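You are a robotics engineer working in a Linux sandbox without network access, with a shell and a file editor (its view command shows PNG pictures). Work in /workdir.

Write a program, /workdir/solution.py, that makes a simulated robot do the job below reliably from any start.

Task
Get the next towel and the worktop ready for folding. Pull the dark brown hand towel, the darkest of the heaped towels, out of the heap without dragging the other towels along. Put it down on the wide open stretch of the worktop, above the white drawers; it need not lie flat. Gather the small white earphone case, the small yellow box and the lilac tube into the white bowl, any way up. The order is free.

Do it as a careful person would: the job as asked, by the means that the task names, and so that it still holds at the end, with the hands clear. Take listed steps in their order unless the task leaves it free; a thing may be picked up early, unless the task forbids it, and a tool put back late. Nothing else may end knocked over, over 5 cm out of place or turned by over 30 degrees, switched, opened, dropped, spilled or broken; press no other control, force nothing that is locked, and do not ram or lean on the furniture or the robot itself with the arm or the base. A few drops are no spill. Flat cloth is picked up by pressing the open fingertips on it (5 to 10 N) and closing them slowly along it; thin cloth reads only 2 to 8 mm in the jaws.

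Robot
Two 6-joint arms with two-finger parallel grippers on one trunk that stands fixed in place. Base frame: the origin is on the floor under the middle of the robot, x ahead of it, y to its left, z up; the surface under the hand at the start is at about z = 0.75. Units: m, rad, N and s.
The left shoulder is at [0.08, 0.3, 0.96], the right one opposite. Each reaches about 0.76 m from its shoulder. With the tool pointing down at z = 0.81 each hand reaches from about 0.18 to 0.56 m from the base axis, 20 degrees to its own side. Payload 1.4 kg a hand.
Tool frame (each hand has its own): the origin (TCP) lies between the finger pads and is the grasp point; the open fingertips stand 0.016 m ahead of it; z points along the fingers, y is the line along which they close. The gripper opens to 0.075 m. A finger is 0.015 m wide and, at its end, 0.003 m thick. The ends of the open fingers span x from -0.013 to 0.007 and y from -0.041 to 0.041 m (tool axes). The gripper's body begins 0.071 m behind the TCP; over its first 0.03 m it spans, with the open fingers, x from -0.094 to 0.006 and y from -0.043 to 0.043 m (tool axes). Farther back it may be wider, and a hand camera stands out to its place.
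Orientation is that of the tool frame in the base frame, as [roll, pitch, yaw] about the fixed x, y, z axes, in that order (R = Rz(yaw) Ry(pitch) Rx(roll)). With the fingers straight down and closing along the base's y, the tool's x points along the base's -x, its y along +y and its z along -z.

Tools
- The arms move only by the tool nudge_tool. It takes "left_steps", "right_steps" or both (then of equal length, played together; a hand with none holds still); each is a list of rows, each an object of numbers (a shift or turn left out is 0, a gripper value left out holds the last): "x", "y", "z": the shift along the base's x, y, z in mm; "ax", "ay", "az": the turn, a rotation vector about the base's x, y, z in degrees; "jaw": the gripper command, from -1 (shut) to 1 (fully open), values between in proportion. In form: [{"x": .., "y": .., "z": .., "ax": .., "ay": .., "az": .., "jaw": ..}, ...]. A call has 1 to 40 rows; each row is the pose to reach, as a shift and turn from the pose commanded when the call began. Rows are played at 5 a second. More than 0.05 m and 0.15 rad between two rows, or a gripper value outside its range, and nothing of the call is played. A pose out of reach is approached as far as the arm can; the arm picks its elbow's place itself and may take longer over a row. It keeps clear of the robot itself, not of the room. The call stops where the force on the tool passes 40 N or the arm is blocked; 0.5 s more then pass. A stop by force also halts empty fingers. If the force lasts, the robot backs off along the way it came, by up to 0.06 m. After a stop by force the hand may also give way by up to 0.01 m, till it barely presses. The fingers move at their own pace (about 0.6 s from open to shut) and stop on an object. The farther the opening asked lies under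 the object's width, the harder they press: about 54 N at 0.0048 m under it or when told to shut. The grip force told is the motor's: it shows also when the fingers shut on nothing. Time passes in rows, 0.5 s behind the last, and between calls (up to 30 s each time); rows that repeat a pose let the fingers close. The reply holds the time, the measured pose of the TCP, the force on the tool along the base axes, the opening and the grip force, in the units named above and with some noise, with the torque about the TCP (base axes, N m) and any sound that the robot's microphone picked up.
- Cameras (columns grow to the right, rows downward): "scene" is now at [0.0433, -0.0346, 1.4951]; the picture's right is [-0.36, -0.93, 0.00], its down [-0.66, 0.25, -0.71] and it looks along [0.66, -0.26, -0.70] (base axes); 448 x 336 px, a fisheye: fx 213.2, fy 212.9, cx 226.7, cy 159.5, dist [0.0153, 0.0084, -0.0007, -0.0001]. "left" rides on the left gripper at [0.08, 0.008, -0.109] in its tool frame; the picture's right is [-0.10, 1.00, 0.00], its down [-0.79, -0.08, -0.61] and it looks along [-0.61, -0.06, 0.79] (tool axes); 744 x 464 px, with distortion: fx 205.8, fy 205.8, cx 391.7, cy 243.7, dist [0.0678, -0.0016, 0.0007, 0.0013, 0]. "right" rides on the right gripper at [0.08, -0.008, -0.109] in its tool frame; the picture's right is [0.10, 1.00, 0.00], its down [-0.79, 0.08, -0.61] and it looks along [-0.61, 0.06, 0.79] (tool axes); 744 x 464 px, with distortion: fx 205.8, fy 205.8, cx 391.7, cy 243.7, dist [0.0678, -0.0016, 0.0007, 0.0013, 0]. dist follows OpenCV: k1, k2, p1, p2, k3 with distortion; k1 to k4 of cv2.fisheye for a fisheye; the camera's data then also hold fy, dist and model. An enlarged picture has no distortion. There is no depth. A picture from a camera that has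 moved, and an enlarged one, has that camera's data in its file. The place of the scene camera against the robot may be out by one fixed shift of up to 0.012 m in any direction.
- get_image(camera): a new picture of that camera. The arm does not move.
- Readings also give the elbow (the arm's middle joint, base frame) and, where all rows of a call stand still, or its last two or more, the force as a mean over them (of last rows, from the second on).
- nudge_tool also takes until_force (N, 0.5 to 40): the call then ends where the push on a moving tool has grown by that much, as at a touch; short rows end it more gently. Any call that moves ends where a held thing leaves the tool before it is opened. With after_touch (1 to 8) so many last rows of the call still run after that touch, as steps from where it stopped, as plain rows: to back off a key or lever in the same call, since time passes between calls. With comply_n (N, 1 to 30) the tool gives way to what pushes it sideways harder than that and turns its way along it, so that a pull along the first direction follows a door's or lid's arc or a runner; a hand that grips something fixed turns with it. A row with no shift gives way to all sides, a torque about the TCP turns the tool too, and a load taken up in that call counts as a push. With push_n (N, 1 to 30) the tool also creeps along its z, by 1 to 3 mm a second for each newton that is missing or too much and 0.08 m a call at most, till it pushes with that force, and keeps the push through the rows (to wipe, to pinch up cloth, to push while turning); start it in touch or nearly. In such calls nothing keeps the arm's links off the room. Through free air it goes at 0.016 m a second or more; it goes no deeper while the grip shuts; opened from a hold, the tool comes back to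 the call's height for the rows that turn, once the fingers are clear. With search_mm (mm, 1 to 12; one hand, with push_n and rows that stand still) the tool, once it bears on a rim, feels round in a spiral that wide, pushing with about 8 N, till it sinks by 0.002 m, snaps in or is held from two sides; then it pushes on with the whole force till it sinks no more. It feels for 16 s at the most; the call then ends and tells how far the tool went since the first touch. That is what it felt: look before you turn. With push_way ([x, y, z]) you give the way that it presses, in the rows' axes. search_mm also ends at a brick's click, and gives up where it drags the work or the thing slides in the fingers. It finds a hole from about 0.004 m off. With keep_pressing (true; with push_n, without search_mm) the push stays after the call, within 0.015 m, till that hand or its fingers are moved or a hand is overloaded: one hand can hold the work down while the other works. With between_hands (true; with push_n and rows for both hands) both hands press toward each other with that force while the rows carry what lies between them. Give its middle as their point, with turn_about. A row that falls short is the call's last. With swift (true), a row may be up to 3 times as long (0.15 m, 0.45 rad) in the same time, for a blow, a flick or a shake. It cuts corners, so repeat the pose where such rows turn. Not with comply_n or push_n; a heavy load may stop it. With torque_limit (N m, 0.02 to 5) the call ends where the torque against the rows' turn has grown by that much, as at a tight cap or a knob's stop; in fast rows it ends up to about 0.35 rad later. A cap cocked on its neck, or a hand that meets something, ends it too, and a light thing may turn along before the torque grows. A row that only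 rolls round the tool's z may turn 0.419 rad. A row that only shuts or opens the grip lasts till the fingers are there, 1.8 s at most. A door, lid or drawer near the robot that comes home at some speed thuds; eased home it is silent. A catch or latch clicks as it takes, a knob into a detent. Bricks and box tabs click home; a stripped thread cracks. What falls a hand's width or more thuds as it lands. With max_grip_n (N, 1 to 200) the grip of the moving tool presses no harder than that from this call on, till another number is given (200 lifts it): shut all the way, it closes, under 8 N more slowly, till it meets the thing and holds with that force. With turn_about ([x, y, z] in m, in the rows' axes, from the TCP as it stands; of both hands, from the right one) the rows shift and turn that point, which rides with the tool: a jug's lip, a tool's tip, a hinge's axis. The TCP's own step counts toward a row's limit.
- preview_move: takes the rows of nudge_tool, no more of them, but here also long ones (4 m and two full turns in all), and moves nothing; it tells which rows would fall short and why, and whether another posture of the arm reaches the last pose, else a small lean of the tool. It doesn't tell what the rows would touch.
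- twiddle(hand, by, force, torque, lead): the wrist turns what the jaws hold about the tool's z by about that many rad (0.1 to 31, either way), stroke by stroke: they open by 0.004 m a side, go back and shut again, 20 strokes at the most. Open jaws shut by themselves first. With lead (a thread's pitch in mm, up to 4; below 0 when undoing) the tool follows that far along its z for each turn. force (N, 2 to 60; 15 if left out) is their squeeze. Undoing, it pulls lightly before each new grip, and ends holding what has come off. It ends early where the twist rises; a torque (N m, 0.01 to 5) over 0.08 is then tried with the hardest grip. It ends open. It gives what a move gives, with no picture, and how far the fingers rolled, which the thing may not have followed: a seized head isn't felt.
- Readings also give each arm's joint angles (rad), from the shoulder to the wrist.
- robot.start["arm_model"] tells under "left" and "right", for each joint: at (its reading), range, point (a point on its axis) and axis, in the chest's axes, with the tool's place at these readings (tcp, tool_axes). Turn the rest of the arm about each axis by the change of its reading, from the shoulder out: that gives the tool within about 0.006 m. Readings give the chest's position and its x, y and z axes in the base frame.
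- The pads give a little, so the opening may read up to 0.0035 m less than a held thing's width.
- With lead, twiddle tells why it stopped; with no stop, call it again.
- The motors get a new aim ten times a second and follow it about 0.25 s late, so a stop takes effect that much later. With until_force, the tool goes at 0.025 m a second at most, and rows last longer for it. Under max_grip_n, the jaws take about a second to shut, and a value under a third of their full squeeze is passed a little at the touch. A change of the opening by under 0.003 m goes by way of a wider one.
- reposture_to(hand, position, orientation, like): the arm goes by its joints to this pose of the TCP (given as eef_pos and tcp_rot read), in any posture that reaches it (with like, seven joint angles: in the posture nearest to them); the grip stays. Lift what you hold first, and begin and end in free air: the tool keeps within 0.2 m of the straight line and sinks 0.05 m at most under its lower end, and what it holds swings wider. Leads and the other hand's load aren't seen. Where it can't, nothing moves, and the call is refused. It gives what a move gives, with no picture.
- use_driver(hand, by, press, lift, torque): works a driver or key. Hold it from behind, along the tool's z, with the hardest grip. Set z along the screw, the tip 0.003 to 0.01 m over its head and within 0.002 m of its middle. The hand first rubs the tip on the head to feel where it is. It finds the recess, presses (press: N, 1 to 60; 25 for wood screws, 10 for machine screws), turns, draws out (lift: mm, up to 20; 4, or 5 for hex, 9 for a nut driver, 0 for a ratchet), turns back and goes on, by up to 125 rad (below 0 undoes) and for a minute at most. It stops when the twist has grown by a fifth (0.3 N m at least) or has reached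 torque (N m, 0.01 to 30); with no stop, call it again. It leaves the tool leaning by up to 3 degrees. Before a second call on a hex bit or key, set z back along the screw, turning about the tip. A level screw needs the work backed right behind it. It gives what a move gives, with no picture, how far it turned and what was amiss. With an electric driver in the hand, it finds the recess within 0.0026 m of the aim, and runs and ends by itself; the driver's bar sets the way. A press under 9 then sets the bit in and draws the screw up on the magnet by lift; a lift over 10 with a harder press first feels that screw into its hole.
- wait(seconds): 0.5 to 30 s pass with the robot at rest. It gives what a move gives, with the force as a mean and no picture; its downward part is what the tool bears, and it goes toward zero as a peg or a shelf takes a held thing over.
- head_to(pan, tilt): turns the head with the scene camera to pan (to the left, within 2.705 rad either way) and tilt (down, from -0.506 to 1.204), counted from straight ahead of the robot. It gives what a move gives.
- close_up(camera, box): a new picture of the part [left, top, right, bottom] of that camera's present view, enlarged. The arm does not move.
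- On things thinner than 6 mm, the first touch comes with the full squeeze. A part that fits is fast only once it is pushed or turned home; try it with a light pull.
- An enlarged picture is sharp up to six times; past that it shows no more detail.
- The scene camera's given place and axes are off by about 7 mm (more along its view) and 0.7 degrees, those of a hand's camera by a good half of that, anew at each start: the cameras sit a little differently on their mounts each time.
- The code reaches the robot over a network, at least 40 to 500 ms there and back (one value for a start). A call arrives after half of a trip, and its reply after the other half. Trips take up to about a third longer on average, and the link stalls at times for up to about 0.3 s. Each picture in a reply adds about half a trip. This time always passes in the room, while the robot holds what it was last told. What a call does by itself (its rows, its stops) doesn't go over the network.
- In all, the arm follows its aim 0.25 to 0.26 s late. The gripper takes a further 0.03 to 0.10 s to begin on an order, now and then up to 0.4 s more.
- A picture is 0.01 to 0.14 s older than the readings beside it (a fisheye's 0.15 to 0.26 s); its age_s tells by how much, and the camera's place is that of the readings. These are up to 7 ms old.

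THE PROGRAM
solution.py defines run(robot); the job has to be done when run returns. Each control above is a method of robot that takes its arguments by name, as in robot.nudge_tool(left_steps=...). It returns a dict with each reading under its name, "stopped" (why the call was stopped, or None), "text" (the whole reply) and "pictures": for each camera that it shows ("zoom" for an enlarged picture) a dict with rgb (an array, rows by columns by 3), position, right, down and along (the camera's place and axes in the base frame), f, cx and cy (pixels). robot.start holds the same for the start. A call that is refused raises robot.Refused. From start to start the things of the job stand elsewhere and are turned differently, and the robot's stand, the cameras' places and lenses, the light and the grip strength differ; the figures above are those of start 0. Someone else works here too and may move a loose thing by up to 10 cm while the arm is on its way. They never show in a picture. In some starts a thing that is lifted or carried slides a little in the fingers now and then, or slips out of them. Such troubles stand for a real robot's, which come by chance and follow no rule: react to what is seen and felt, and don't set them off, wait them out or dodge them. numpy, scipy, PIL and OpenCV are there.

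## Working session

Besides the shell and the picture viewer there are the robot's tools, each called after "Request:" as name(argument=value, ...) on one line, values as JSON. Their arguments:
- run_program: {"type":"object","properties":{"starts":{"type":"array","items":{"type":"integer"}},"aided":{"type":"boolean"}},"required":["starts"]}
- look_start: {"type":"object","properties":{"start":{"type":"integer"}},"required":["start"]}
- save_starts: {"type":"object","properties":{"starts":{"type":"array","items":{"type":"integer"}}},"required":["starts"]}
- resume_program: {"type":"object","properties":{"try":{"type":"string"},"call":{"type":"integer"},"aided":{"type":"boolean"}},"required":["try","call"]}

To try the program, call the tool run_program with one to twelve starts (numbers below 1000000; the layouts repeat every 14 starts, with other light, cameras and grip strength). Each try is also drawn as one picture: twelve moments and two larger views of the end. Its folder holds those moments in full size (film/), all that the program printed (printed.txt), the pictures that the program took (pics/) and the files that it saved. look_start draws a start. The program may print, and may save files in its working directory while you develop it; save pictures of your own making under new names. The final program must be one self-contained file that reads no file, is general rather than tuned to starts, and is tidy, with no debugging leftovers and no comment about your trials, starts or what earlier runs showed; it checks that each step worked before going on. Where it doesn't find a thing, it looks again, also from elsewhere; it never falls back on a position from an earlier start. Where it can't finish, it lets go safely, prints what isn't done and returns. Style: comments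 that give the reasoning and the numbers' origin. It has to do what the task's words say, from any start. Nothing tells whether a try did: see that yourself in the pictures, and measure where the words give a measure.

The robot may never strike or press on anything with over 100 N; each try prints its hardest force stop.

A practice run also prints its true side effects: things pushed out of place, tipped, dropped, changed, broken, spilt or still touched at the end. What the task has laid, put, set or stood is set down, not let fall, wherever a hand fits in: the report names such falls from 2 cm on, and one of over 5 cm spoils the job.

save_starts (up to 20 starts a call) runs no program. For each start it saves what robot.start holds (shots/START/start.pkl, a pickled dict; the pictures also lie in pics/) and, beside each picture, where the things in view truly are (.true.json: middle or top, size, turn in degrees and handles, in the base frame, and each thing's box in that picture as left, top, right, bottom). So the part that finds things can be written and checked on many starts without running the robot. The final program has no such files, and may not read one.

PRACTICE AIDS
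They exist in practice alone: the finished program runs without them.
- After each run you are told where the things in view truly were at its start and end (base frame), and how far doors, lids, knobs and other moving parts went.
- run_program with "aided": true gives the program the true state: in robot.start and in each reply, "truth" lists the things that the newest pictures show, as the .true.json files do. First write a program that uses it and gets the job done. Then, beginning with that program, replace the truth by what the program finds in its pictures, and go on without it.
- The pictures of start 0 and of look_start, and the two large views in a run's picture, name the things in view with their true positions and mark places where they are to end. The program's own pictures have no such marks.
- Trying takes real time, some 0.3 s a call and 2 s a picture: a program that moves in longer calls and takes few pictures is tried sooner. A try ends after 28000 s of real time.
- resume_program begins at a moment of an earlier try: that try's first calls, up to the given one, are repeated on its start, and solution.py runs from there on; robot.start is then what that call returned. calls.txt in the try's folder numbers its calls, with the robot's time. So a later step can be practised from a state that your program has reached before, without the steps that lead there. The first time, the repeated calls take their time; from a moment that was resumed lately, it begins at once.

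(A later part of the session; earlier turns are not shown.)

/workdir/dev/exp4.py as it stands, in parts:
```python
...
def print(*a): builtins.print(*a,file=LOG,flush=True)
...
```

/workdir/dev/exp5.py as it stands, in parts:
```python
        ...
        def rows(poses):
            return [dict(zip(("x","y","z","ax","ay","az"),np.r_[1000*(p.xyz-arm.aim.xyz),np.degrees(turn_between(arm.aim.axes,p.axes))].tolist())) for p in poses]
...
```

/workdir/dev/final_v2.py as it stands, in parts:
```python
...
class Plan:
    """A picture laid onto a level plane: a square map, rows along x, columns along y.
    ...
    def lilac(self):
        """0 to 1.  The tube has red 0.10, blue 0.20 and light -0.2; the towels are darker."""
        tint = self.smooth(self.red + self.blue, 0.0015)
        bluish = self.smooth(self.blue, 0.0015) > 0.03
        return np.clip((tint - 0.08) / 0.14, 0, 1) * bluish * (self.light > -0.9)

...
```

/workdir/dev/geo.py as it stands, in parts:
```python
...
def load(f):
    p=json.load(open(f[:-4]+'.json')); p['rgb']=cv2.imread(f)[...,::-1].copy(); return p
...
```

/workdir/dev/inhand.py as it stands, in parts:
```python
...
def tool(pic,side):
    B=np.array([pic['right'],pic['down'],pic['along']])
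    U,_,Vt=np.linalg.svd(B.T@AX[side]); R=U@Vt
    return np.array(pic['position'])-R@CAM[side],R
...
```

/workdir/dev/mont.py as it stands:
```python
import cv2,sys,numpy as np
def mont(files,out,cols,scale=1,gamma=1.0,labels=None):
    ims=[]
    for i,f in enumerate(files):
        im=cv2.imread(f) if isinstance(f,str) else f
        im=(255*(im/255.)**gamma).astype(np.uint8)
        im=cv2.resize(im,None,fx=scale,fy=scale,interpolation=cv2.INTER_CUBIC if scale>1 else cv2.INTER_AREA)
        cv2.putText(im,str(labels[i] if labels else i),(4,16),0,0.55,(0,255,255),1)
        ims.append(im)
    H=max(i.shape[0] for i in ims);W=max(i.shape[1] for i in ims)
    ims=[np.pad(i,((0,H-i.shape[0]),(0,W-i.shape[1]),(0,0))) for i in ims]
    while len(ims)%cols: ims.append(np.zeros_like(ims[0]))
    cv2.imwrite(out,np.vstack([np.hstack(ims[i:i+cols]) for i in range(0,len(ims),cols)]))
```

View /tmp/ih_tube.png

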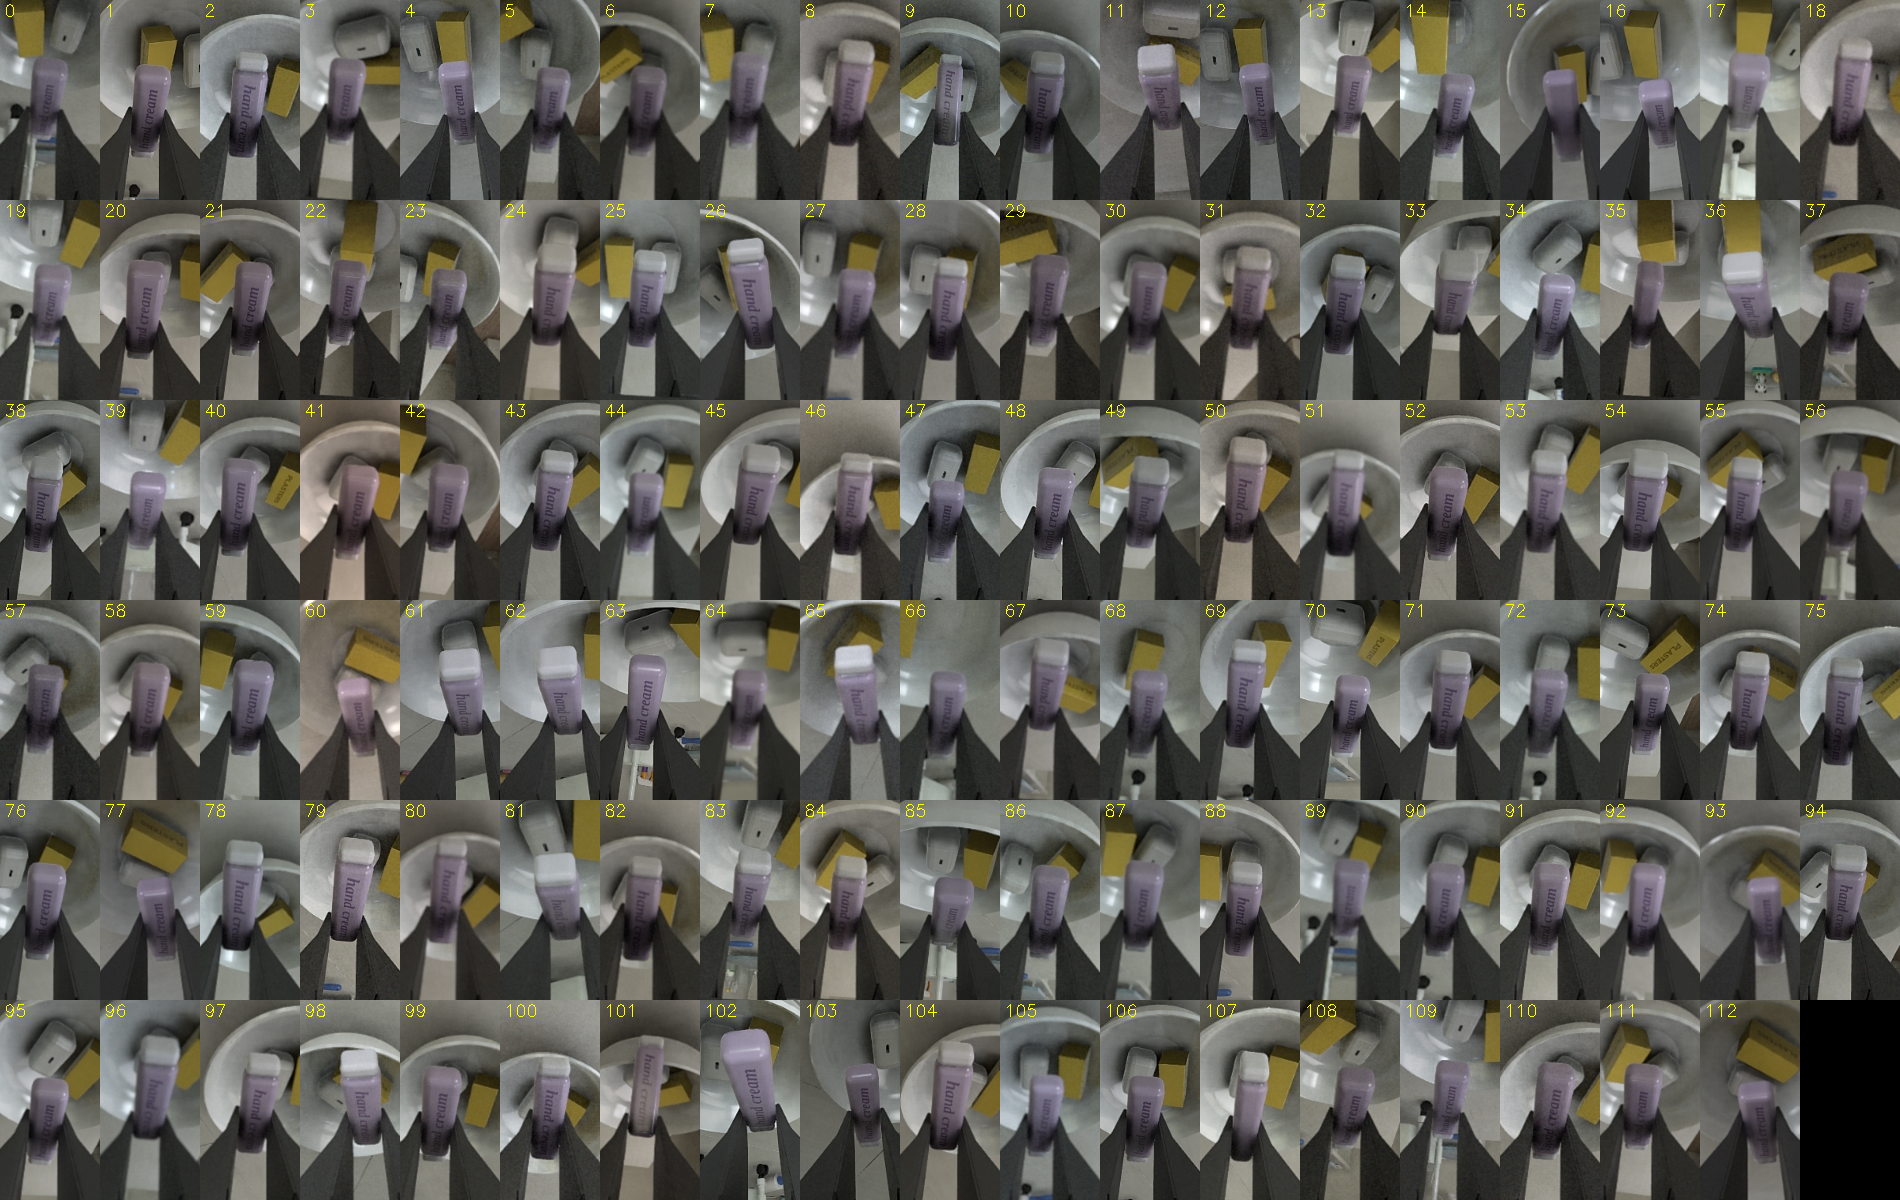

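View /tmp/ih_box.png

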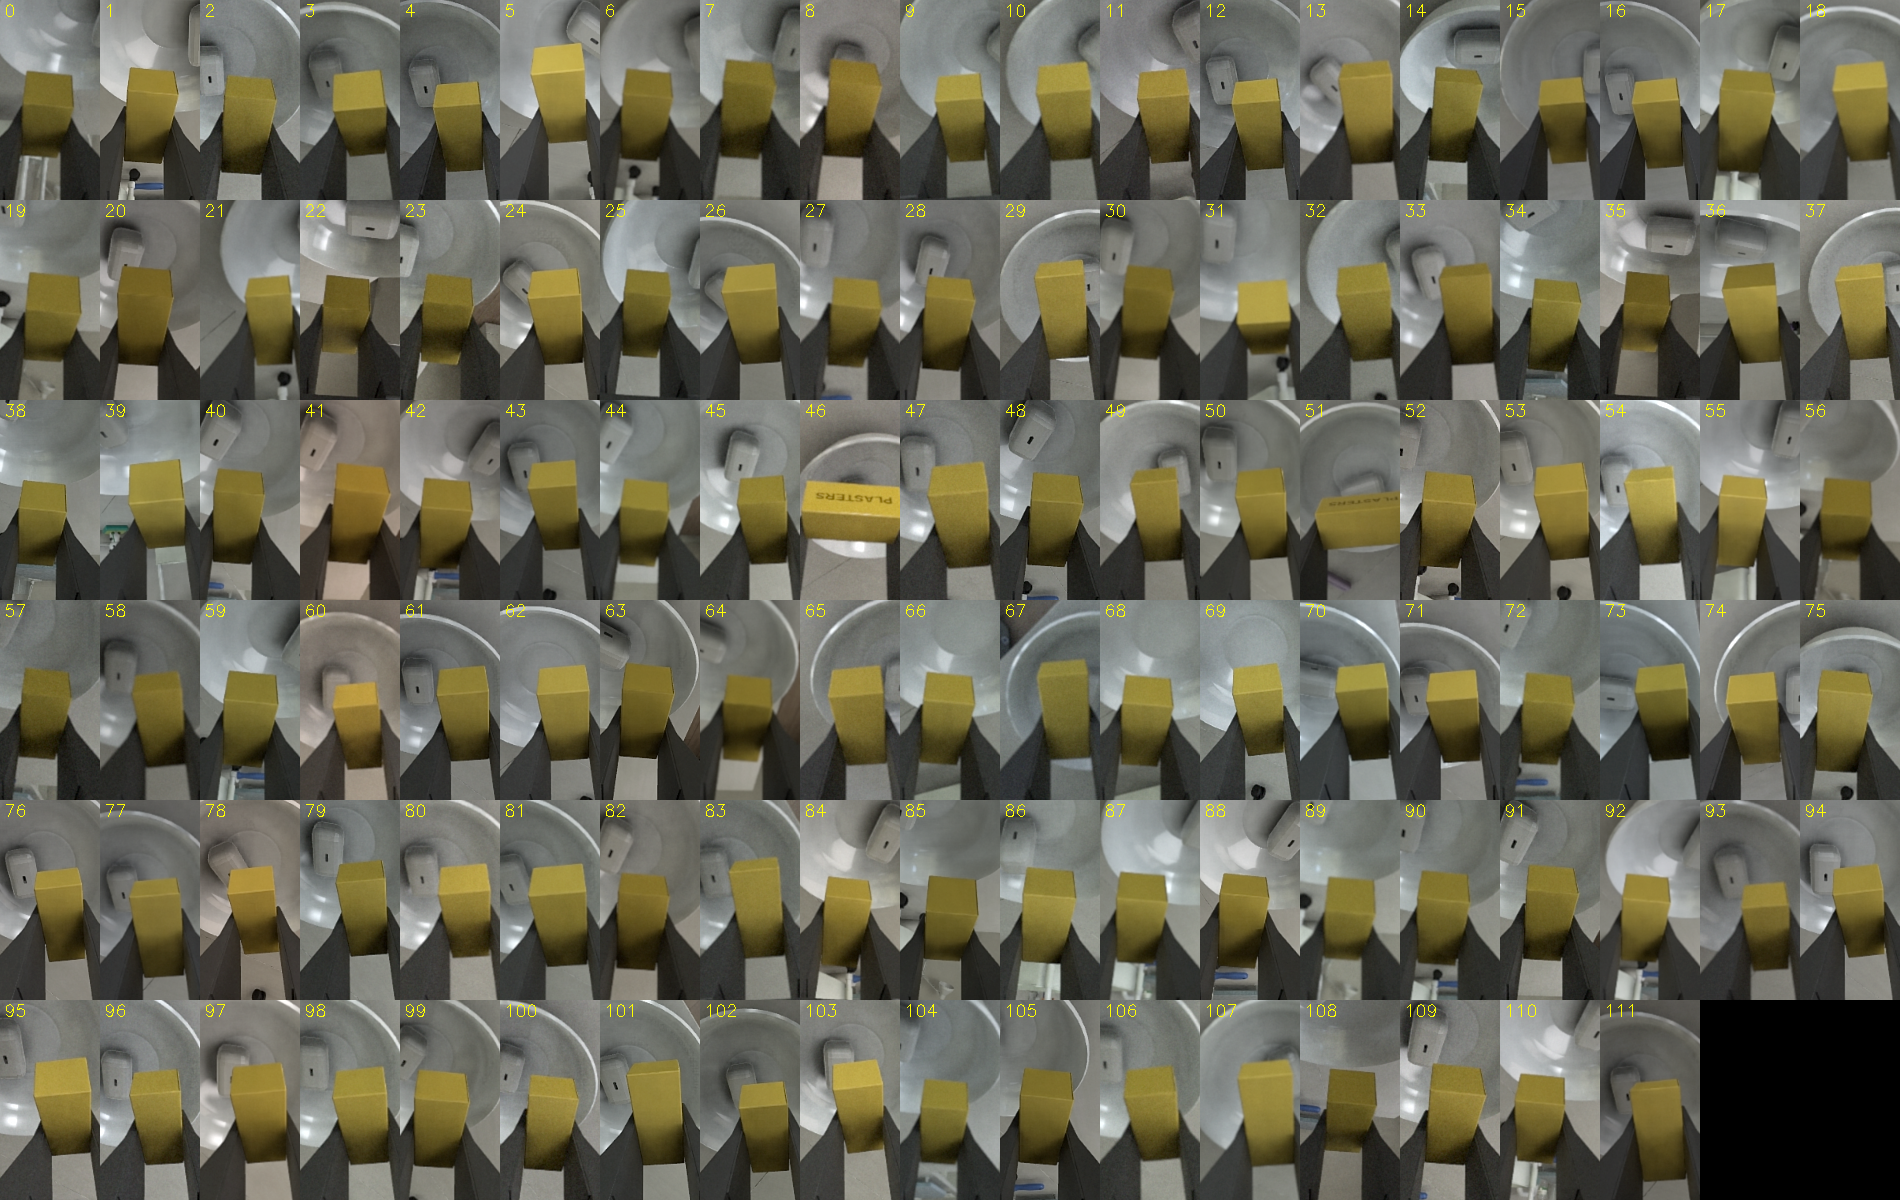

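View /tmp/ih_case.png

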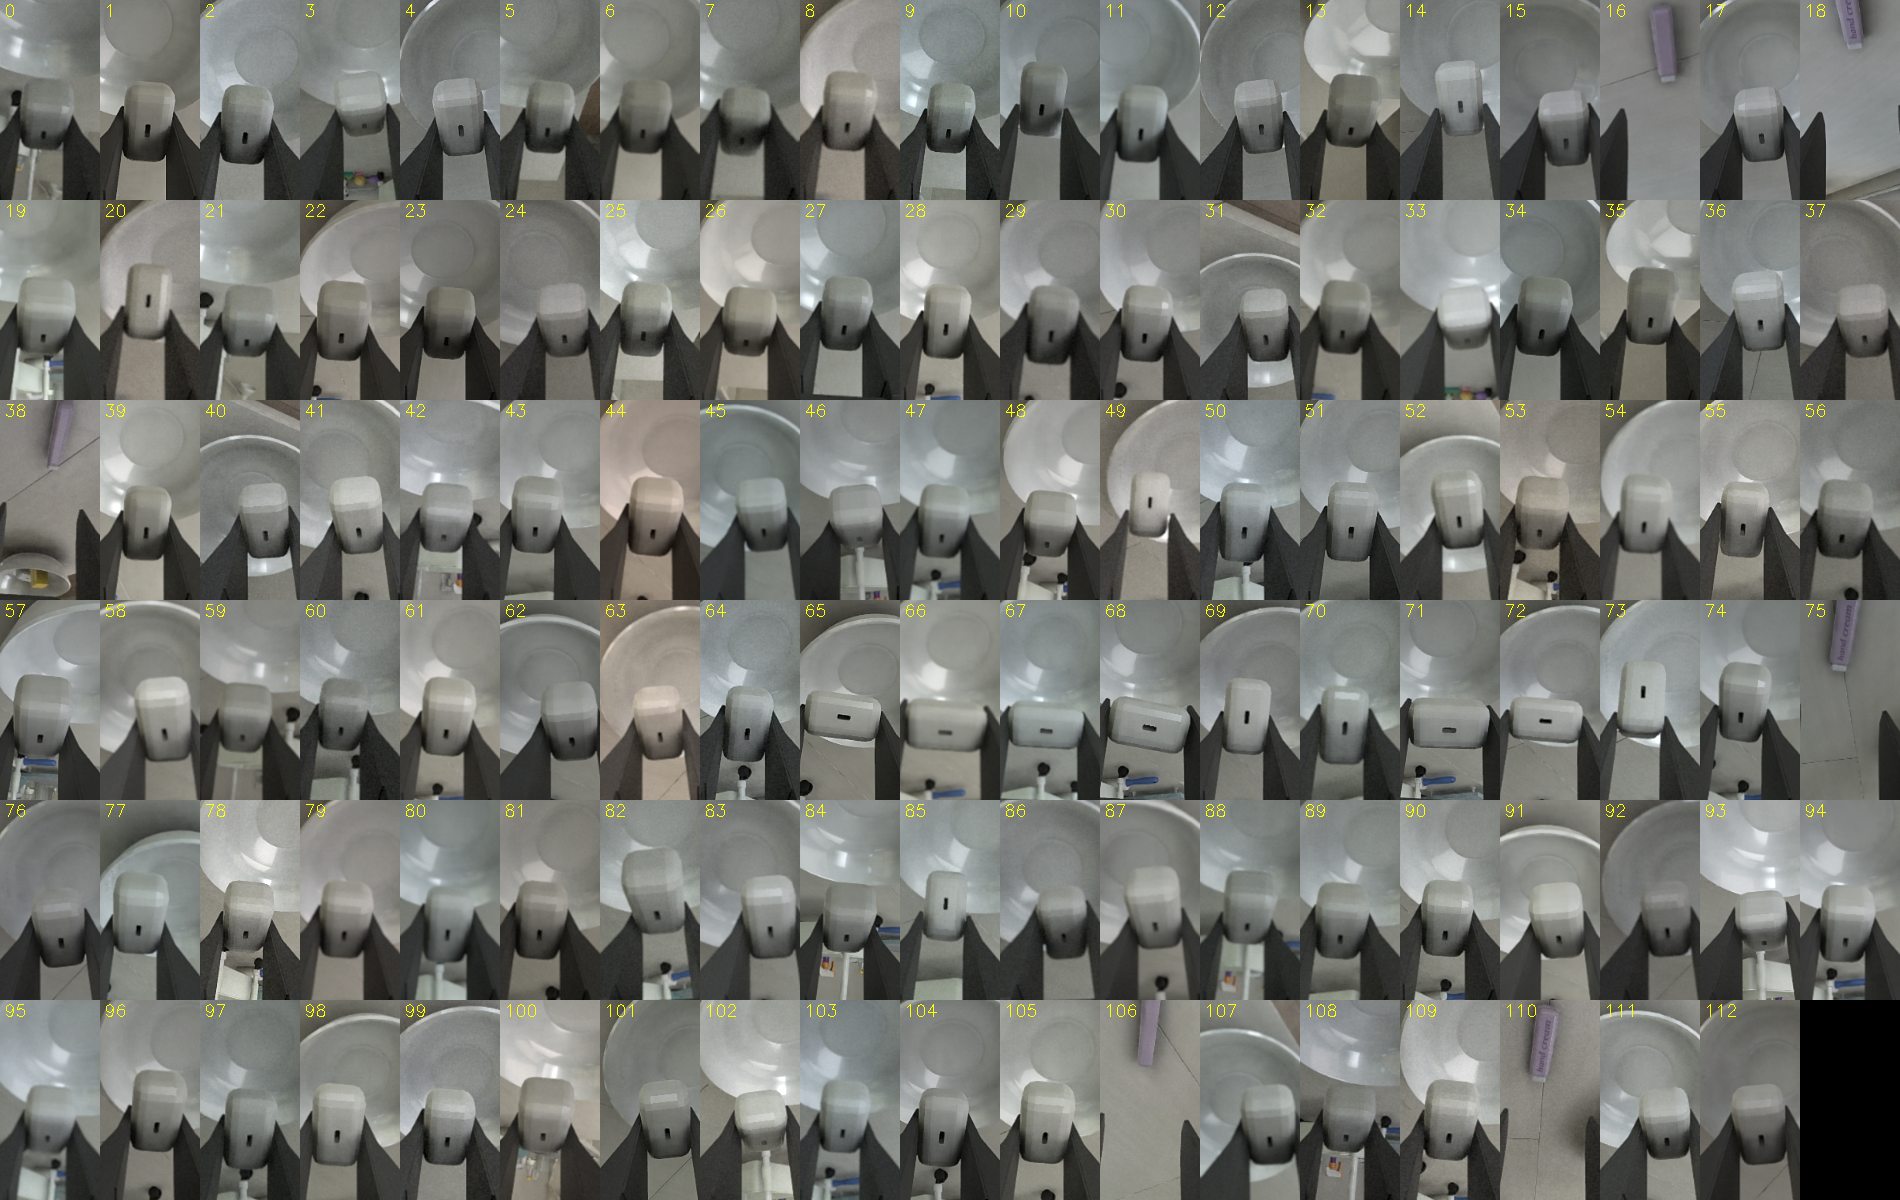

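```bash
cd /workdir && python3 -c "
import pickle
r=pickle.load(open('/tmp/rows.pkl','rb'))
print(r['tube'][9],r['tube'][101]); print([r['case'][i][0] for i in (10,14,20,49,73,85)]); print([r['box'][i][0] for i in (5,51)])
"; cat > solution.py <<'EOF'
def run(robot):
    s = robot.start
    print({k: s[k] for k in s if k.startswith("right_") or k == "time_s"})
    robot.get_image(camera="right")
    robot.close_up(camera="scene", box=[117, 50, 337, 270])
EOF
cat src/90_debug.py; cat build.sh
```

```text
('runs/011_start35/pics/099_right.png', 398, 'runs/011_start35/pics/092_right.png') ('runs/029_start2014/pics/122_right.png', 398, 'runs/029_start2014/pics/115_right.png')
['runs/011_start36/pics/030_right.png', 'runs/011_start41/pics/029_left.png', 'runs/012_start33/pics/041_right.png', 'runs/014_start64/pics/030_right.png', 'runs/026_start123/pics/093_right.png', 'runs/027_start211/pics/026_right.png']
['runs/010_start6/pics/065_left.png', 'runs/015_start1002/pics/063_left.png']


# ================================================================== development logging
import time as _time
_LOG = open("log.txt", "w")
_T0 = _time.time()
np.set_printoptions(precision=3, suppress=True, linewidth=200)
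_STATE = {"truth": {}, "t": 0}
def _log(*a):
    print(f"[{_STATE['t']:6.1f} r{_time.time()-_T0:5.0f}]", *a, file=_LOG, flush=True)
def _fmt(v):
    if isinstance(v, Kind): return v.name.split()[-1]
    if isinstance(v, Arm): return v.side
    if isinstance(v, Pose):
        z = v.axes[:, 2]; return f"P({v.xyz} lean {np.degrees(np.arccos(np.clip(-z[2],-1,1))):.0f} hd {np.degrees(np.arctan2(-v.axes[0,1], v.axes[1,1])):.0f})"
    if isinstance(v, dict): return "pic" if "rgb" in v else "dict"
    if isinstance(v, tuple): return "(" + ", ".join(map(_fmt, v)) + ")"
    if isinstance(v, list): return "[" + ", ".join(map(_fmt, v)) + "]"
    if isinstance(v, (float, np.floating)): return f"{v:.3f}"
    if isinstance(v, np.ndarray): return str(v) if v.size < 5 else "arr"
    if isinstance(v, Job): return ""
    return str(v)
def _wrap(owner, name):
    f = owner[name] if isinstance(owner, dict) else getattr(owner, name)
    def g(*a, **k):
        r = f(*a, **k); _log(name, *[_fmt(x) for x in a], "->", _fmt(r)); return r
    if isinstance(owner, dict): owner[name] = g
    else: setattr(owner, name, g)
for _n in ("find_thing", "find_bowl", "find_hem", "plan_grasp", "plan_release"): _wrap(globals(), _n)
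for _n in ("choose_spot", "towel_lies_at", "straddle", "search"): _wrap(Job, _n)
class _Spy:
    def __init__(s, r): s._r = r; s.start = r.start; s.Refused = r.Refused; s.n = 0
    def __getattr__(s, name):
        def f(**k):
            try: rep = getattr(s._r, name)(**k); s.n += 1
            except BaseException as e:
                _log("EXCEPTION", name, type(e), isinstance(e, s.Refused), e); raise
            _STATE["t"] = rep.get("time_s", _STATE["t"])
            if name == "nudge_tool":
                h = "left" if "left_steps" in k else "right"
                _log(f"#{s.n}", h, len(k[h + "_steps"]), "rows at", np.array(rep[h + "_eef_pos"]), "w", rep[h + "_width"], "g", rep[h + "_finger_force"], "F", rep[h + "_ft_force"], rep["stopped"] or "", rep.get("sound") or "")
            elif name == "preview_move":
                if "short" in rep["text"]: _log(f"#{s.n}", "PREVIEW", rep["text"])
            else:
                _log(f"#{s.n}", name, k)
            for t in rep.get("truth", []):
                if any(w in t["name"] for w in ("earphone", "yellow pl", "lilac hand", "white bowl", "towel")) and "centre" in t:
                    old = _STATE["truth"].get(t["name"])
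                    if old is None or np.linalg.norm(np.array(old) - t["centre"]) > 0.003:
                        _log("      TRUTH", t["name"], t["centre"], "yaw", t.get("yaw"), "tilt", t.get("tilt")); _STATE["truth"][t["name"]] = t["centre"]
            return rep
        return f
_run = run
def run(robot):
    if NO_TOWEL:
        Job.move_towel = lambda self: (self.find_towel(), self.choose_spot("right"))
    if NO_THINGS:
        Job.gather = Job.survey
    _run(_Spy(robot))

PLACE = 0
_run2 = _run
def _place(robot):
    """Test set-up: put the case near the chest."""
    rng = np.random.default_rng(int(robot.start["pictures"]["scene"]["rgb"].sum()) + PLACE)
    x, y, yaw = rng.uniform(*PLACE_X), rng.uniform(-0.29, -0.19), rng.choice([-1, 1]) * rng.uniform(0.45, 0.9)
    _log("PLACE", x, y, np.degrees(yaw))
    job = Job(robot); job.survey(); arm = job.arms["right"]
    others = [s.xy for k, s in job.lying.items() if k is not CASE]
    ys = [v for v in np.arange(-0.31, -0.19, 0.01) if min(length(o - (px, v)) for o in others for px in (0.25, 0.3, 0.35, 0.4)) > 0.075]
    y = min(ys, key=lambda v: abs(v - y)) if ys else -0.33
    g, _ = job.straddle(arm, CASE)
    arm.set_jaws(0, 0, 0, max_grip_n=20)
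    arm.line(raised(arm.aim, 0.1))
    turn = half_turn(yaw - g.yaw) + (g.yaw + np.pi) % (2 * np.pi) - np.pi
    turn = half_turn(turn) - g.yaw
    goal = Pose(at((0.255, y), g.pose.xyz[2] + 0.002), rot("Z", (turn,)) @ g.pose.axes)
    arm.swing(raised(goal, 0.1)); arm.trim(); arm.line(*landing(goal), step=0.015)
    arm.set_jaws(0.06); arm.line(raised(goal, 0.09)); arm.set_jaws(0.02)
    push = Pose(at((0.305, y), 0.772), aimed(0, -0.62))
    arm.swing(raised(push, 0.06)); arm.trim()
    seen = find_thing(arm.look(), CASE, np.array([0.255, y]), 0.04)
    if seen: push = Pose(at((seen.xy[0] + 0.05, seen.xy[1]), 0.772), push.axes)
    arm.line(raised(push, 0.06), push, Pose(at((x + 0.03, push.xyz[1]), 0.772), push.axes), step=0.008)
    arm.line(raised(arm.aim, 0.11, np.array([0.7, 0, 1])))
    job.park()
    robot.start = robot.wait(seconds=0.5); robot.get_image(camera="scene")
    _log("PLACED ======================================", _STATE["truth"].get("white earphone case"))
    print("placed", _STATE["truth"].get("white earphone case"))
def _run(robot):
    if PLACE:
        try: _place(robot)
        except Trouble as t: print("harness:", t); robot.start = robot.wait(seconds=1); return
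    _run2(robot)
#!/bin/bash
# usage: build.sh final | debug [NO_TOWEL=1] [NO_THINGS=1]
cd /workdir
cat src/10_head.py src/20_see.py src/30_arm.py src/40_plan.py src/50_job.py > solution.py
if [ "$1" != final ]; then cat src/90_debug.py >> solution.py; echo "NO_TOWEL=NO_THINGS=0" >> solution.py; for a in "${@:2}"; do echo "$a" >> solution.py; done; fi
python3 -m py_compile solution.py && wc -l solution.py
```

Request:
resume_program(try="029_start2014", call=98)

```text
start 2014: the program ran to its end; ended at 137 s after 2 calls; force stops 0; side effects: hand cream is still touched; picture: runs/030_start2014/film.png
truly, at the start (base frame, m): dark brown hand towel middle [0.309, -0.735, 0.763], its own corners [[0.274, -0.887, 0.753], [0.143, -0.615, 0.754], [0.143, -0.685, 0.754], [0.241, -0.89, 0.759]], 27% lying open; folding top top [0.573, -0.276, 0.75], turned -135.0 degrees; white earphone case middle [0.391, -0.107, 0.763], turned 41.0 degrees; white bowl middle [0.52, 0.151, 0.781], turned -58.0 degrees; yellow plaster box middle [0.336, -0.057, 0.763], turned 147.0 degrees; lilac hand cream tube middle [0.508, -0.115, 0.758], turned 22.0 degrees; top white drawer unit drawer middle [0.353, -0.24, 0.639], slid to 0.0 (shut 0.0, open 0.475)
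truly, at the end (base frame, m): dark brown hand towel middle [0.309, -0.735, 0.763], its own corners [[0.274, -0.887, 0.753], [0.143, -0.615, 0.754], [0.143, -0.685, 0.754], [0.241, -0.89, 0.759]], 27% lying open; folding top top [0.573, -0.276, 0.75], turned -135.0 degrees; white earphone case middle [0.521, 0.133, 0.77], turned 10.0 degrees; white bowl middle [0.519, 0.149, 0.781], turned -58.0 degrees; yellow plaster box middle [0.508, 0.171, 0.774], turned -81.0 degrees; lilac hand cream tube middle [0.494, -0.102, 0.816], turned 28.0 degrees; top white drawer unit drawer middle [0.353, -0.24, 0.639], slid to 0.0 (shut 0.0, open 0.475); second white drawer unit drawer middle [0.353, -0.24, 0.509], slid to -0.0 (shut 0.0, open 0.475); trolley castor middle [0.877, 0.089, 0.778], turned to 0.0 degrees (shut 0.0, open 360.0); trolley wheel middle [0.873, 0.093, 0.765], turned to 0.0 degrees (shut 0.0, open 360.0)
truly, parts that move: top white drawer unit drawer slides from 0 (shut) to 475 (open) mm: 0 at the start, 0 to 0 on the way, 0 at the end; clear box lid turns from 0 (shut) to 100 (open) degrees: -0 at the start, -0 to -0 on the way, -0 at the end; second white drawer unit drawer slides from 0 (shut) to 475 (open) mm: -0 at the start, -0 to -0 on the way, -0 at the end; third white drawer unit drawer slides from 0 (shut) to 475 (open) mm: 0 at the start, 0 to 0 on the way, 0 at the end; right white cupboard door turns from 0 (shut) to 108 (open) degrees: 0 at the start, 0 to 0 on the way, 0 at the end; trolley castor turns from 0 (shut) to 360 (open) degrees: 0 at the start, 0 to 0 on the way, 0 at the end; trolley wheel turns from 0 (shut) to 360 (open) degrees: 0 at the start, 0 to 0 on the way, 0 at the end
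{'time_s': 136.7, 'right_eef_pos': [0.4968, -0.0995, 0.8596], 'right_tcp_rot': [3.124, 0.348, -1.209], 'right_ft_force': [0.1, -0.9, -2.3], 'right_ft_torque': [0.04, -0.01, 0.0], 'right_width': 0.0206, 'right_finger_force': 19.8, 'right_joint angles': [0.398, 0.929, 0.0, 0.935, 1.285, 1.223, -1.538], 'right_elbow': [0.2729, -0.2099, 1.118]}
```

```bash
cd /workdir && cp dev/final_v2.py solution.py && ls runs/030_start2014/pics | tail -8; cat runs/011_start35/log.txt 2>/dev/null | grep -n -A25 "straddle.*tube" | cut -c1-220 | head -50; python3 -c "
import sys,glob,cv2; sys.path.insert(0,'dev')
from mont import mont
fs=sorted(glob.glob('runs/030_start2014/pics/*.png'))[-2:]
mont(fs+['runs/011_start35/pics/092_right.png','runs/011_start35/pics/099_right.png'],'/tmp/m1.png',2,1.0,0.8)
"
```

```text
120_right.json
120_right.png
121_zoom.json
121_zoom.png
122:[  89.4 r  153] straddle  right tube -> ((P([ 0.474 -0.165  0.767] lean 10 hd 39), 0.681, tube, 0.055, 0.354), -0.005)
123-[  93.3 r  158] #80 right 3 rows at [ 0.472 -0.166  0.768] w 0.0208 g 17.4 F [-1.5, -0.1, 1.2]  
124-[  93.3 r  158]       TRUTH lilac hand cream tube [0.465, -0.178, 0.758] yaw -49.0 tilt 0
125-[  95.8 r  162] #82 right 6 rows at [ 0.467 -0.167  0.862] w 0.02 g 17.2 F [0.6, -0.2, -1.8]  
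126-[  95.8 r  162]       TRUTH lilac hand cream tube [0.47, -0.171, 0.825] yaw -49.0 tilt 53
127-[  95.8 r  162] plan_release right tube arr ([0.529 0.058], 0.750, 0.877) [(case, [0.524 0.08 ], 0.688, 0.039), (box, [0.534 0.037], -0.206, 0.036)] None -> (P([0.484 0.043 0.89 ] lean 24 hd 37), P([0.504 0.058 0.801
128-[  98.2 r  166] #84 right 8 rows at [0.481 0.043 0.886] w 0.02 g 17.0 F [7.3, 5.1, 1.2]  
129-[  98.2 r  166]       TRUTH lilac hand cream tube [0.493, 0.04, 0.845] yaw -51.0 tilt 65
130-[  98.2 r  168] #85 get_image {'camera': 'right'}
131-[  98.2 r  169] find_bowl pic [0.529 0.058] 0.120 -> ([0.527 0.082], 0.753, 0.750)
132-[  98.2 r  169] plan_release right tube arr ([0.527 0.082], 0.751, 0.750) [(case, [0.522 0.104], 0.688, 0.039), (box, [0.533 0.061], -0.206, 0.036)] arr -> (P([0.482 0.065 0.891] lean 28 hd 39), P([0.501 0.081 0.802]
133-[ 101.0 r  174] #87 right 6 rows at [0.5   0.081 0.83 ] w 0.02 g 17.5 F [0.9, 0.5, 1.3]  
134-[ 101.0 r  174]       TRUTH white earphone case [0.535, 0.094, 0.777] yaw 38.0 tilt 15
135-[ 101.0 r  174]       TRUTH lilac hand cream tube [0.51, 0.073, 0.791] yaw -49.0 tilt 51
136-[ 102.4 r  177] #89 right 3 rows at [0.503 0.083 0.82 ] w 0.02 g 18.2 F [5.1, 4.3, 7.1]  
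137-[ 102.4 r  177]       TRUTH lilac hand cream tube [0.506, 0.071, 0.788] yaw -49.0 tilt 22
138-[ 103.7 r  178] #90 right 1 rows at [0.501 0.081 0.81 ] w 0.03 g 0.0 F [-1.8, -1.3, 2.0]  
139-[ 105.5 r  180] #92 right 5 rows at [0.477 0.063 0.874] w 0.03 g 0.1 F [0.1, -0.6, -1.9]  
140-[ 110.4 r  187] #94 right 20 rows at [ 0.301 -0.61   0.979] w 0.03 g 0.1 F [6.2, -8.0, 3.0]  
141-[ 112.6 r  190] #96 right 7 rows at [ 0.031 -0.606  1.016] w 0.03 g 0.1 F [-0.2, -3.6, 0.4]  
142-[ 113.8 r  192] #97 head_to {'pan': -0.1, 'tilt': 0.95}
143-[ 113.8 r  194] #98 close_up {'camera': 'scene', 'box': [117, 50, 337, 270]}
144-[ 113.8 r  195] find_bowl pic [0.35 0.  ] 0.500 -> ([0.53  0.057], 0.750, 0.892)
145-[ 113.8 r  197] find_thing pic case [0.35 0.  ] 0.500 ([0.53  0.057], 0.750, 0.892) -> None
146-[ 113.8 r  199] find_thing pic box [0.35 0.  ] 0.500 ([0.53  0.057], 0.750, 0.892) -> None
147-[ 113.8 r  200] find_thing pic tube [0.35 0.  ] 0.500 ([0.53  0.057], 0.750, 0.892) -> None
```

View /tmp/m1.png

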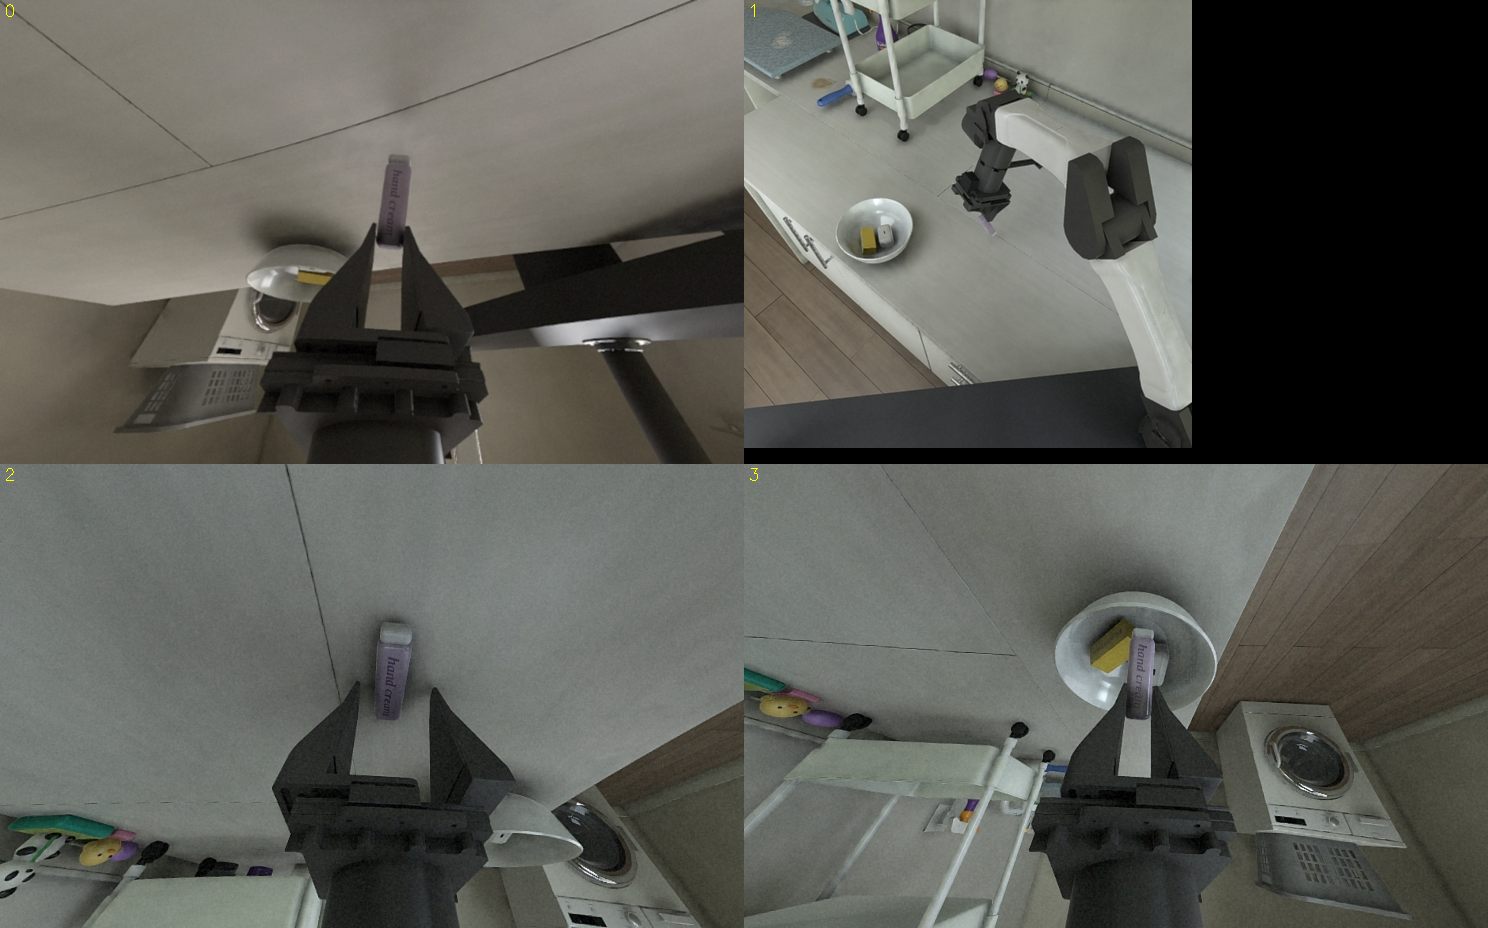

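```bash
cd /workdir && cat > solution.py <<'EOF'
def run(robot):
    s = robot.start
    print({k: s[k] for k in s if k.startswith("right_") or k == "time_s"})
    robot.get_image(camera="right")
EOF
cat > /tmp/b3.py <<'EOF'
import sys; sys.path.insert(0,'dev'); sys.path.insert(0,'.')
import numpy as np, pickle, cv2, glob, json
from scipy import ndimage
import importlib.util
spec=importlib.util.spec_from_file_location('S','dev/final_v2.py'); S=importlib.util.module_from_spec(spec); spec.loader.exec_module(S)
from geo import load
from inhand import tool
def droop(pic,pose,opening,dbg=False):
    xyz,axes=pose
    local=dict(pic,position=(pic['position']-xyz)@axes,**{a:pic[a]@axes for a in ('right','down','along')})
    plan=S.Plan(local,np.array([0.02,0]),0.07,0.008,0.001)
    m=plan.lilac()>0.5
    widths=(m*(np.abs(plan.xy[...,1])<0.03)).sum(1)*plan.cell
    rows=np.flatnonzero(widths>0.008)
    if not rows.size: return None
    end=rows[-1]
    w=np.median(widths[end-14:end-3]); x=plan.xy[end,0,0]
    p=plan.eye+(np.array([x,0,plan.z])-plan.eye)*opening/w
    return x,w,p,(axes@p)[2],plan,m
R=pickle.load(open('/tmp/rows.pkl','rb'))
fs=[b for b,_,_ in R['tube']]+['runs/029_start2014/pics/125_right.png','runs/029_start2014/pics/128_right.png','runs/030_start2014/pics/120_right.png']
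ims=[]
for i,f in enumerate(fs):
    pic=load(f); side=f[:-4].split('_')[-1]
    for k in ('position','right','down','along'): pic[k]=np.array(pic[k])
    r=droop(pic,tool(pic,side),0.021)
    if r is None: print(i,f,'none'); continue
    x,w,p,dz,plan,m=r
    print(i,f[5:],'x %.3f w %.4f'%(x,w),p.round(3),'dz %.3f'%dz,'<<<' if w<0.021 else '')
    im=np.clip(160*np.exp(plan.light),0,255).astype(np.uint8); im=np.dstack([im]*3); im[m]=(255,0,255); ims.append(im[::-1,25:-25])
from mont import mont
mont(ims,'/tmp/m2.png',20,1.0)
EOF
python3 /tmp/b3.py | awk '{print $1,$4,$6,$(NF-1),$NF}' | column -c 200
```

```text
bash: column: command not found
```

Request:
resume_program(try="029_start2014", call=111)

```text
start 2014: the program ran to its end; ended at 153 s after 1 calls; force stops 0; side effects: water bowl was pushed out of place; hand cream is still touched; hand cream does not stay where it was left; picture: runs/031_start2014/film.png
truly, at the start (base frame, m): dark brown hand towel middle [0.309, -0.735, 0.763], its own corners [[0.274, -0.887, 0.753], [0.143, -0.615, 0.754], [0.143, -0.685, 0.754], [0.241, -0.89, 0.759]], 27% lying open; folding top top [0.573, -0.276, 0.75], turned -135.0 degrees; white earphone case middle [0.391, -0.107, 0.763], turned 41.0 degrees; white bowl middle [0.52, 0.151, 0.781], turned -58.0 degrees; yellow plaster box middle [0.336, -0.057, 0.763], turned 147.0 degrees; lilac hand cream tube middle [0.508, -0.115, 0.758], turned 22.0 degrees; top white drawer unit drawer middle [0.353, -0.24, 0.639], slid to 0.0 (shut 0.0, open 0.475)
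truly, at the end (base frame, m): dark brown hand towel middle [0.309, -0.735, 0.763], its own corners [[0.274, -0.887, 0.753], [0.143, -0.615, 0.754], [0.143, -0.685, 0.754], [0.241, -0.89, 0.759]], 27% lying open; folding top top [0.573, -0.276, 0.75], turned -135.0 degrees; white earphone case middle [0.588, 0.245, 0.77], turned -23.0 degrees; white bowl middle [0.595, 0.261, 0.781], turned -90.0 degrees; yellow plaster box middle [0.596, 0.284, 0.774], turned -112.0 degrees; lilac hand cream tube middle [0.507, -0.09, 0.774], turned 22.0 degrees; top white drawer unit drawer middle [0.353, -0.24, 0.639], slid to 0.0 (shut 0.0, open 0.475); second white drawer unit drawer middle [0.353, -0.24, 0.509], slid to -0.0 (shut 0.0, open 0.475); trolley wheel middle [0.873, 0.093, 0.765], turned to 0.0 degrees (shut 0.0, open 360.0); trolley castor middle [0.877, 0.089, 0.778], turned to 0.0 degrees (shut 0.0, open 360.0)
truly, parts that move: top white drawer unit drawer slides from 0 (shut) to 475 (open) mm: 0 at the start, 0 to 0 on the way, 0 at the end; second white drawer unit drawer slides from 0 (shut) to 475 (open) mm: -0 at the start, -0 to -0 on the way, -0 at the end; trolley castor turns from 0 (shut) to 360 (open) degrees: 0 at the start, 0 to 0 on the way, 0 at the end; trolley wheel turns from 0 (shut) to 360 (open) degrees: 0 at the start, 0 to 0 on the way, 0 at the end
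{'time_s': 152.7, 'right_eef_pos': [0.5021, -0.0756, 0.8026], 'right_tcp_rot': [-3.141, 0.449, -1.215], 'right_ft_force': [-1.8, 1.2, 7.0], 'right_ft_torque': [-0.16, 0.09, -0.03], 'right_width': 0.0203, 'right_finger_force': 18.8, 'right_joint angles': [0.405, 1.019, 0.0, 1.002, 1.098, 1.122, -1.518], 'right_elbow': [0.2849, -0.2039, 1.098]}
```

```bash
cd /workdir && cp dev/final_v2.py solution.py && python3 /tmp/b3.py | sed 's/_start/s/; s#/pics/[0-9]*_# #; s/.png//' | awk '{printf "%s %s x%s w%s %s %s | ", $1,$2,$5,$7,$(NF-1),$NF; if (NR%3==0) print ""}'
```

```text
0 010s0 x0.042 w0.0200 -0.036 <<< | 1 010s10 x0.037 w0.0220 dz -0.016 | 2 010s11 x0.036 w0.0200 -0.019 <<< | 
3 010s3 x0.042 w0.0190 -0.036 <<< | 4 010s4 x0.040 w0.0200 -0.019 <<< | 5 010s6 x0.037 w0.0200 -0.027 <<< | 
6 011s29 x0.037 w0.0200 -0.025 <<< | 7 011s30 x0.044 w0.0190 -0.035 <<< | 8 011s33 x0.040 w0.0190 -0.033 <<< | 
9 011s35 x0.039 w0.0140 -0.068 <<< | 10 011s36 x0.033 w0.0200 -0.018 <<< | 11 011s37 x0.034 w0.0220 dz -0.017 | 
12 011s4 x0.039 w0.0200 -0.019 <<< | 13 011s40 x0.044 w0.0190 -0.042 <<< | 14 011s41 x0.034 w0.0200 -0.026 <<< | 
15 011s46 x0.035 w0.0190 -0.020 <<< | 16 011s60 x0.030 w0.0210 dz -0.018 | 17 011s74 x0.044 w0.0230 dz -0.025 | 
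18 012s33 x0.043 w0.0210 dz -0.027 | 19 012s42 x0.039 w0.0210 dz -0.031 | 20 012s43 x0.041 w0.0230 dz -0.019 | 
21 012s44 x0.040 w0.0200 -0.026 <<< | 22 012s45 x0.040 w0.0200 -0.032 <<< | 23 012s48 x0.034 w0.0190 -0.028 <<< | 
24 012s49 x0.036 w0.0230 dz -0.017 | 25 012s50 x0.035 w0.0190 -0.030 <<< | 26 012s51 x0.041 w0.0210 dz -0.016 | 
27 012s52 x0.035 w0.0220 dz -0.015 | 28 012s53 x0.032 w0.0190 -0.026 <<< | 29 012s54 x0.043 w0.0210 dz -0.033 | 
30 013s29 x0.040 w0.0180 -0.037 <<< | 31 013s33 x0.036 w0.0200 -0.027 <<< | 32 013s36 x0.031 w0.0210 dz -0.014 | 
33 013s40 x0.031 w0.0230 dz -0.021 | 34 013s41 x0.034 w0.0220 dz -0.015 | 35 013s45 x0.039 w0.0160 -0.051 <<< | 
36 013s51 x0.029 w0.0250 dz -0.010 | 37 013s54 x0.033 w0.0240 dz -0.017 | 38 014s55 x0.030 w0.0200 -0.023 <<< | 
39 014s56 x0.035 w0.0220 dz -0.026 | 40 014s57 x0.041 w0.0210 dz -0.022 | 41 014s58 x0.039 w0.0200 -0.024 <<< | 
42 014s59 x0.039 w0.0220 dz -0.019 | 43 014s61 x0.036 w0.0200 -0.027 <<< | 44 014s62 x0.034 w0.0190 -0.029 <<< | 
45 014s63 x0.036 w0.0240 dz -0.011 | 46 014s64 x0.035 w0.0210 dz -0.013 | 47 014s65 x0.029 w0.0220 dz -0.011 | 
48 014s66 x0.037 w0.0220 dz -0.013 | 49 014s68 x0.028 w0.0230 dz -0.017 | 50 015s1001 x0.040 w0.0210 dz -0.024 | 
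51 015s1002 x0.036 w0.0200 -0.019 <<< | 52 015s1004 x0.037 w0.0210 dz -0.016 | 53 015s1005 x0.034 w0.0220 dz -0.010 | 
54 015s1006 x0.032 w0.0220 dz -0.018 | 55 015s1007 x0.031 w0.0210 dz -0.018 | 56 015s1008 x0.035 w0.0210 dz -0.025 | 
57 015s1009 x0.038 w0.0190 -0.031 <<< | 58 015s1010 x0.040 w0.0200 -0.024 <<< | 59 015s1011 x0.041 w0.0230 dz -0.016 | 
60 015s1012 x0.032 w0.0210 dz -0.012 | 61 016s1003 x0.030 w0.0240 dz -0.013 | 62 017s1003 x0.032 w0.0240 dz -0.014 | 
63 024s100 x0.044 w0.0210 dz -0.037 | 64 024s104 x0.036 w0.0200 -0.030 <<< | 65 024s107 x0.035 w0.0230 dz -0.011 | 
66 024s108 x0.035 w0.0220 dz -0.018 | 67 024s110 x0.040 w0.0190 -0.036 <<< | 68 025s108 x0.034 w0.0210 dz -0.018 | 
69 025s117 x0.041 w0.0200 -0.029 <<< | 70 025s118 x0.033 w0.0200 -0.028 <<< | 71 025s120 x0.034 w0.0200 -0.021 <<< | 
72 026s108 x0.036 w0.0220 dz -0.014 | 73 026s118 x0.032 w0.0200 -0.025 <<< | 74 026s120 x0.034 w0.0200 -0.020 <<< | 
75 026s123 x0.032 w0.0210 dz -0.013 | 76 027s114 x0.038 w0.0220 dz -0.016 | 77 027s200 x0.032 w0.0230 dz -0.005 | 
78 027s201 x0.039 w0.0230 dz -0.010 | 79 027s203 x0.041 w0.0220 dz -0.023 | 80 027s204 x0.044 w0.0190 -0.028 <<< | 
81 027s205 x0.027 w0.0250 dz -0.009 | 82 027s207 x0.032 w0.0190 -0.022 <<< | 83 027s208 x0.035 w0.0210 dz -0.029 | 
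84 027s209 x0.031 w0.0200 -0.023 <<< | 85 027s210 x0.031 w0.0240 dz -0.018 | 86 027s211 x0.037 w0.0220 dz -0.023 | 
87 027s213 x0.040 w0.0210 dz -0.026 | 88 028s2001 x0.028 w0.0210 dz -0.017 | 89 028s2002 x0.040 w0.0200 -0.034 <<< | 
90 028s2003 x0.039 w0.0220 dz -0.017 | 91 028s2004 x0.040 w0.0200 -0.026 <<< | 92 028s2005 x0.039 w0.0200 -0.028 <<< | 
93 028s2006 x0.030 w0.0190 -0.020 <<< | 94 028s2007 x0.036 w0.0200 -0.027 <<< | 95 028s2008 x0.031 w0.0220 dz -0.014 | 
96 028s2009 x0.040 w0.0210 dz -0.026 | 97 028s2010 x0.034 w0.0220 dz -0.010 | 98 028s2011 x0.033 w0.0220 dz -0.014 | 
99 028s2012 x0.037 w0.0230 dz -0.006 | 100 029s2013 x0.033 w0.0200 -0.016 <<< | 101 029s2014 x0.049 w0.0160 -0.059 <<< | 
102 029s2014 x0.057 w0.0260 dz -0.019 | 103 029s3000 x0.039 w0.0200 -0.019 <<< | 104 029s3001 x0.040 w0.0230 dz -0.013 | 
105 029s3002 x0.033 w0.0190 -0.029 <<< | 106 029s3005 x0.032 w0.0210 dz -0.017 | 107 029s3007 x0.030 w0.0170 -0.039 <<< | 
108 029s3008 x0.037 w0.0230 dz -0.024 | 109 029s3010 x0.041 w0.0200 -0.036 <<< | 110 029s3012 x0.040 w0.0230 dz -0.010 | 
111 029s3013 x0.038 w0.0210 dz -0.023 | 112 029s3014 x0.030 w0.0220 dz -0.007 | 113 029s2014 x0.049 w0.0150 -0.065 <<< | 
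114 029s2014 x0.050 w0.0140 -0.068 <<< | 115 030s2014 x0.044 w0.0140 -0.071 <<< | 
```

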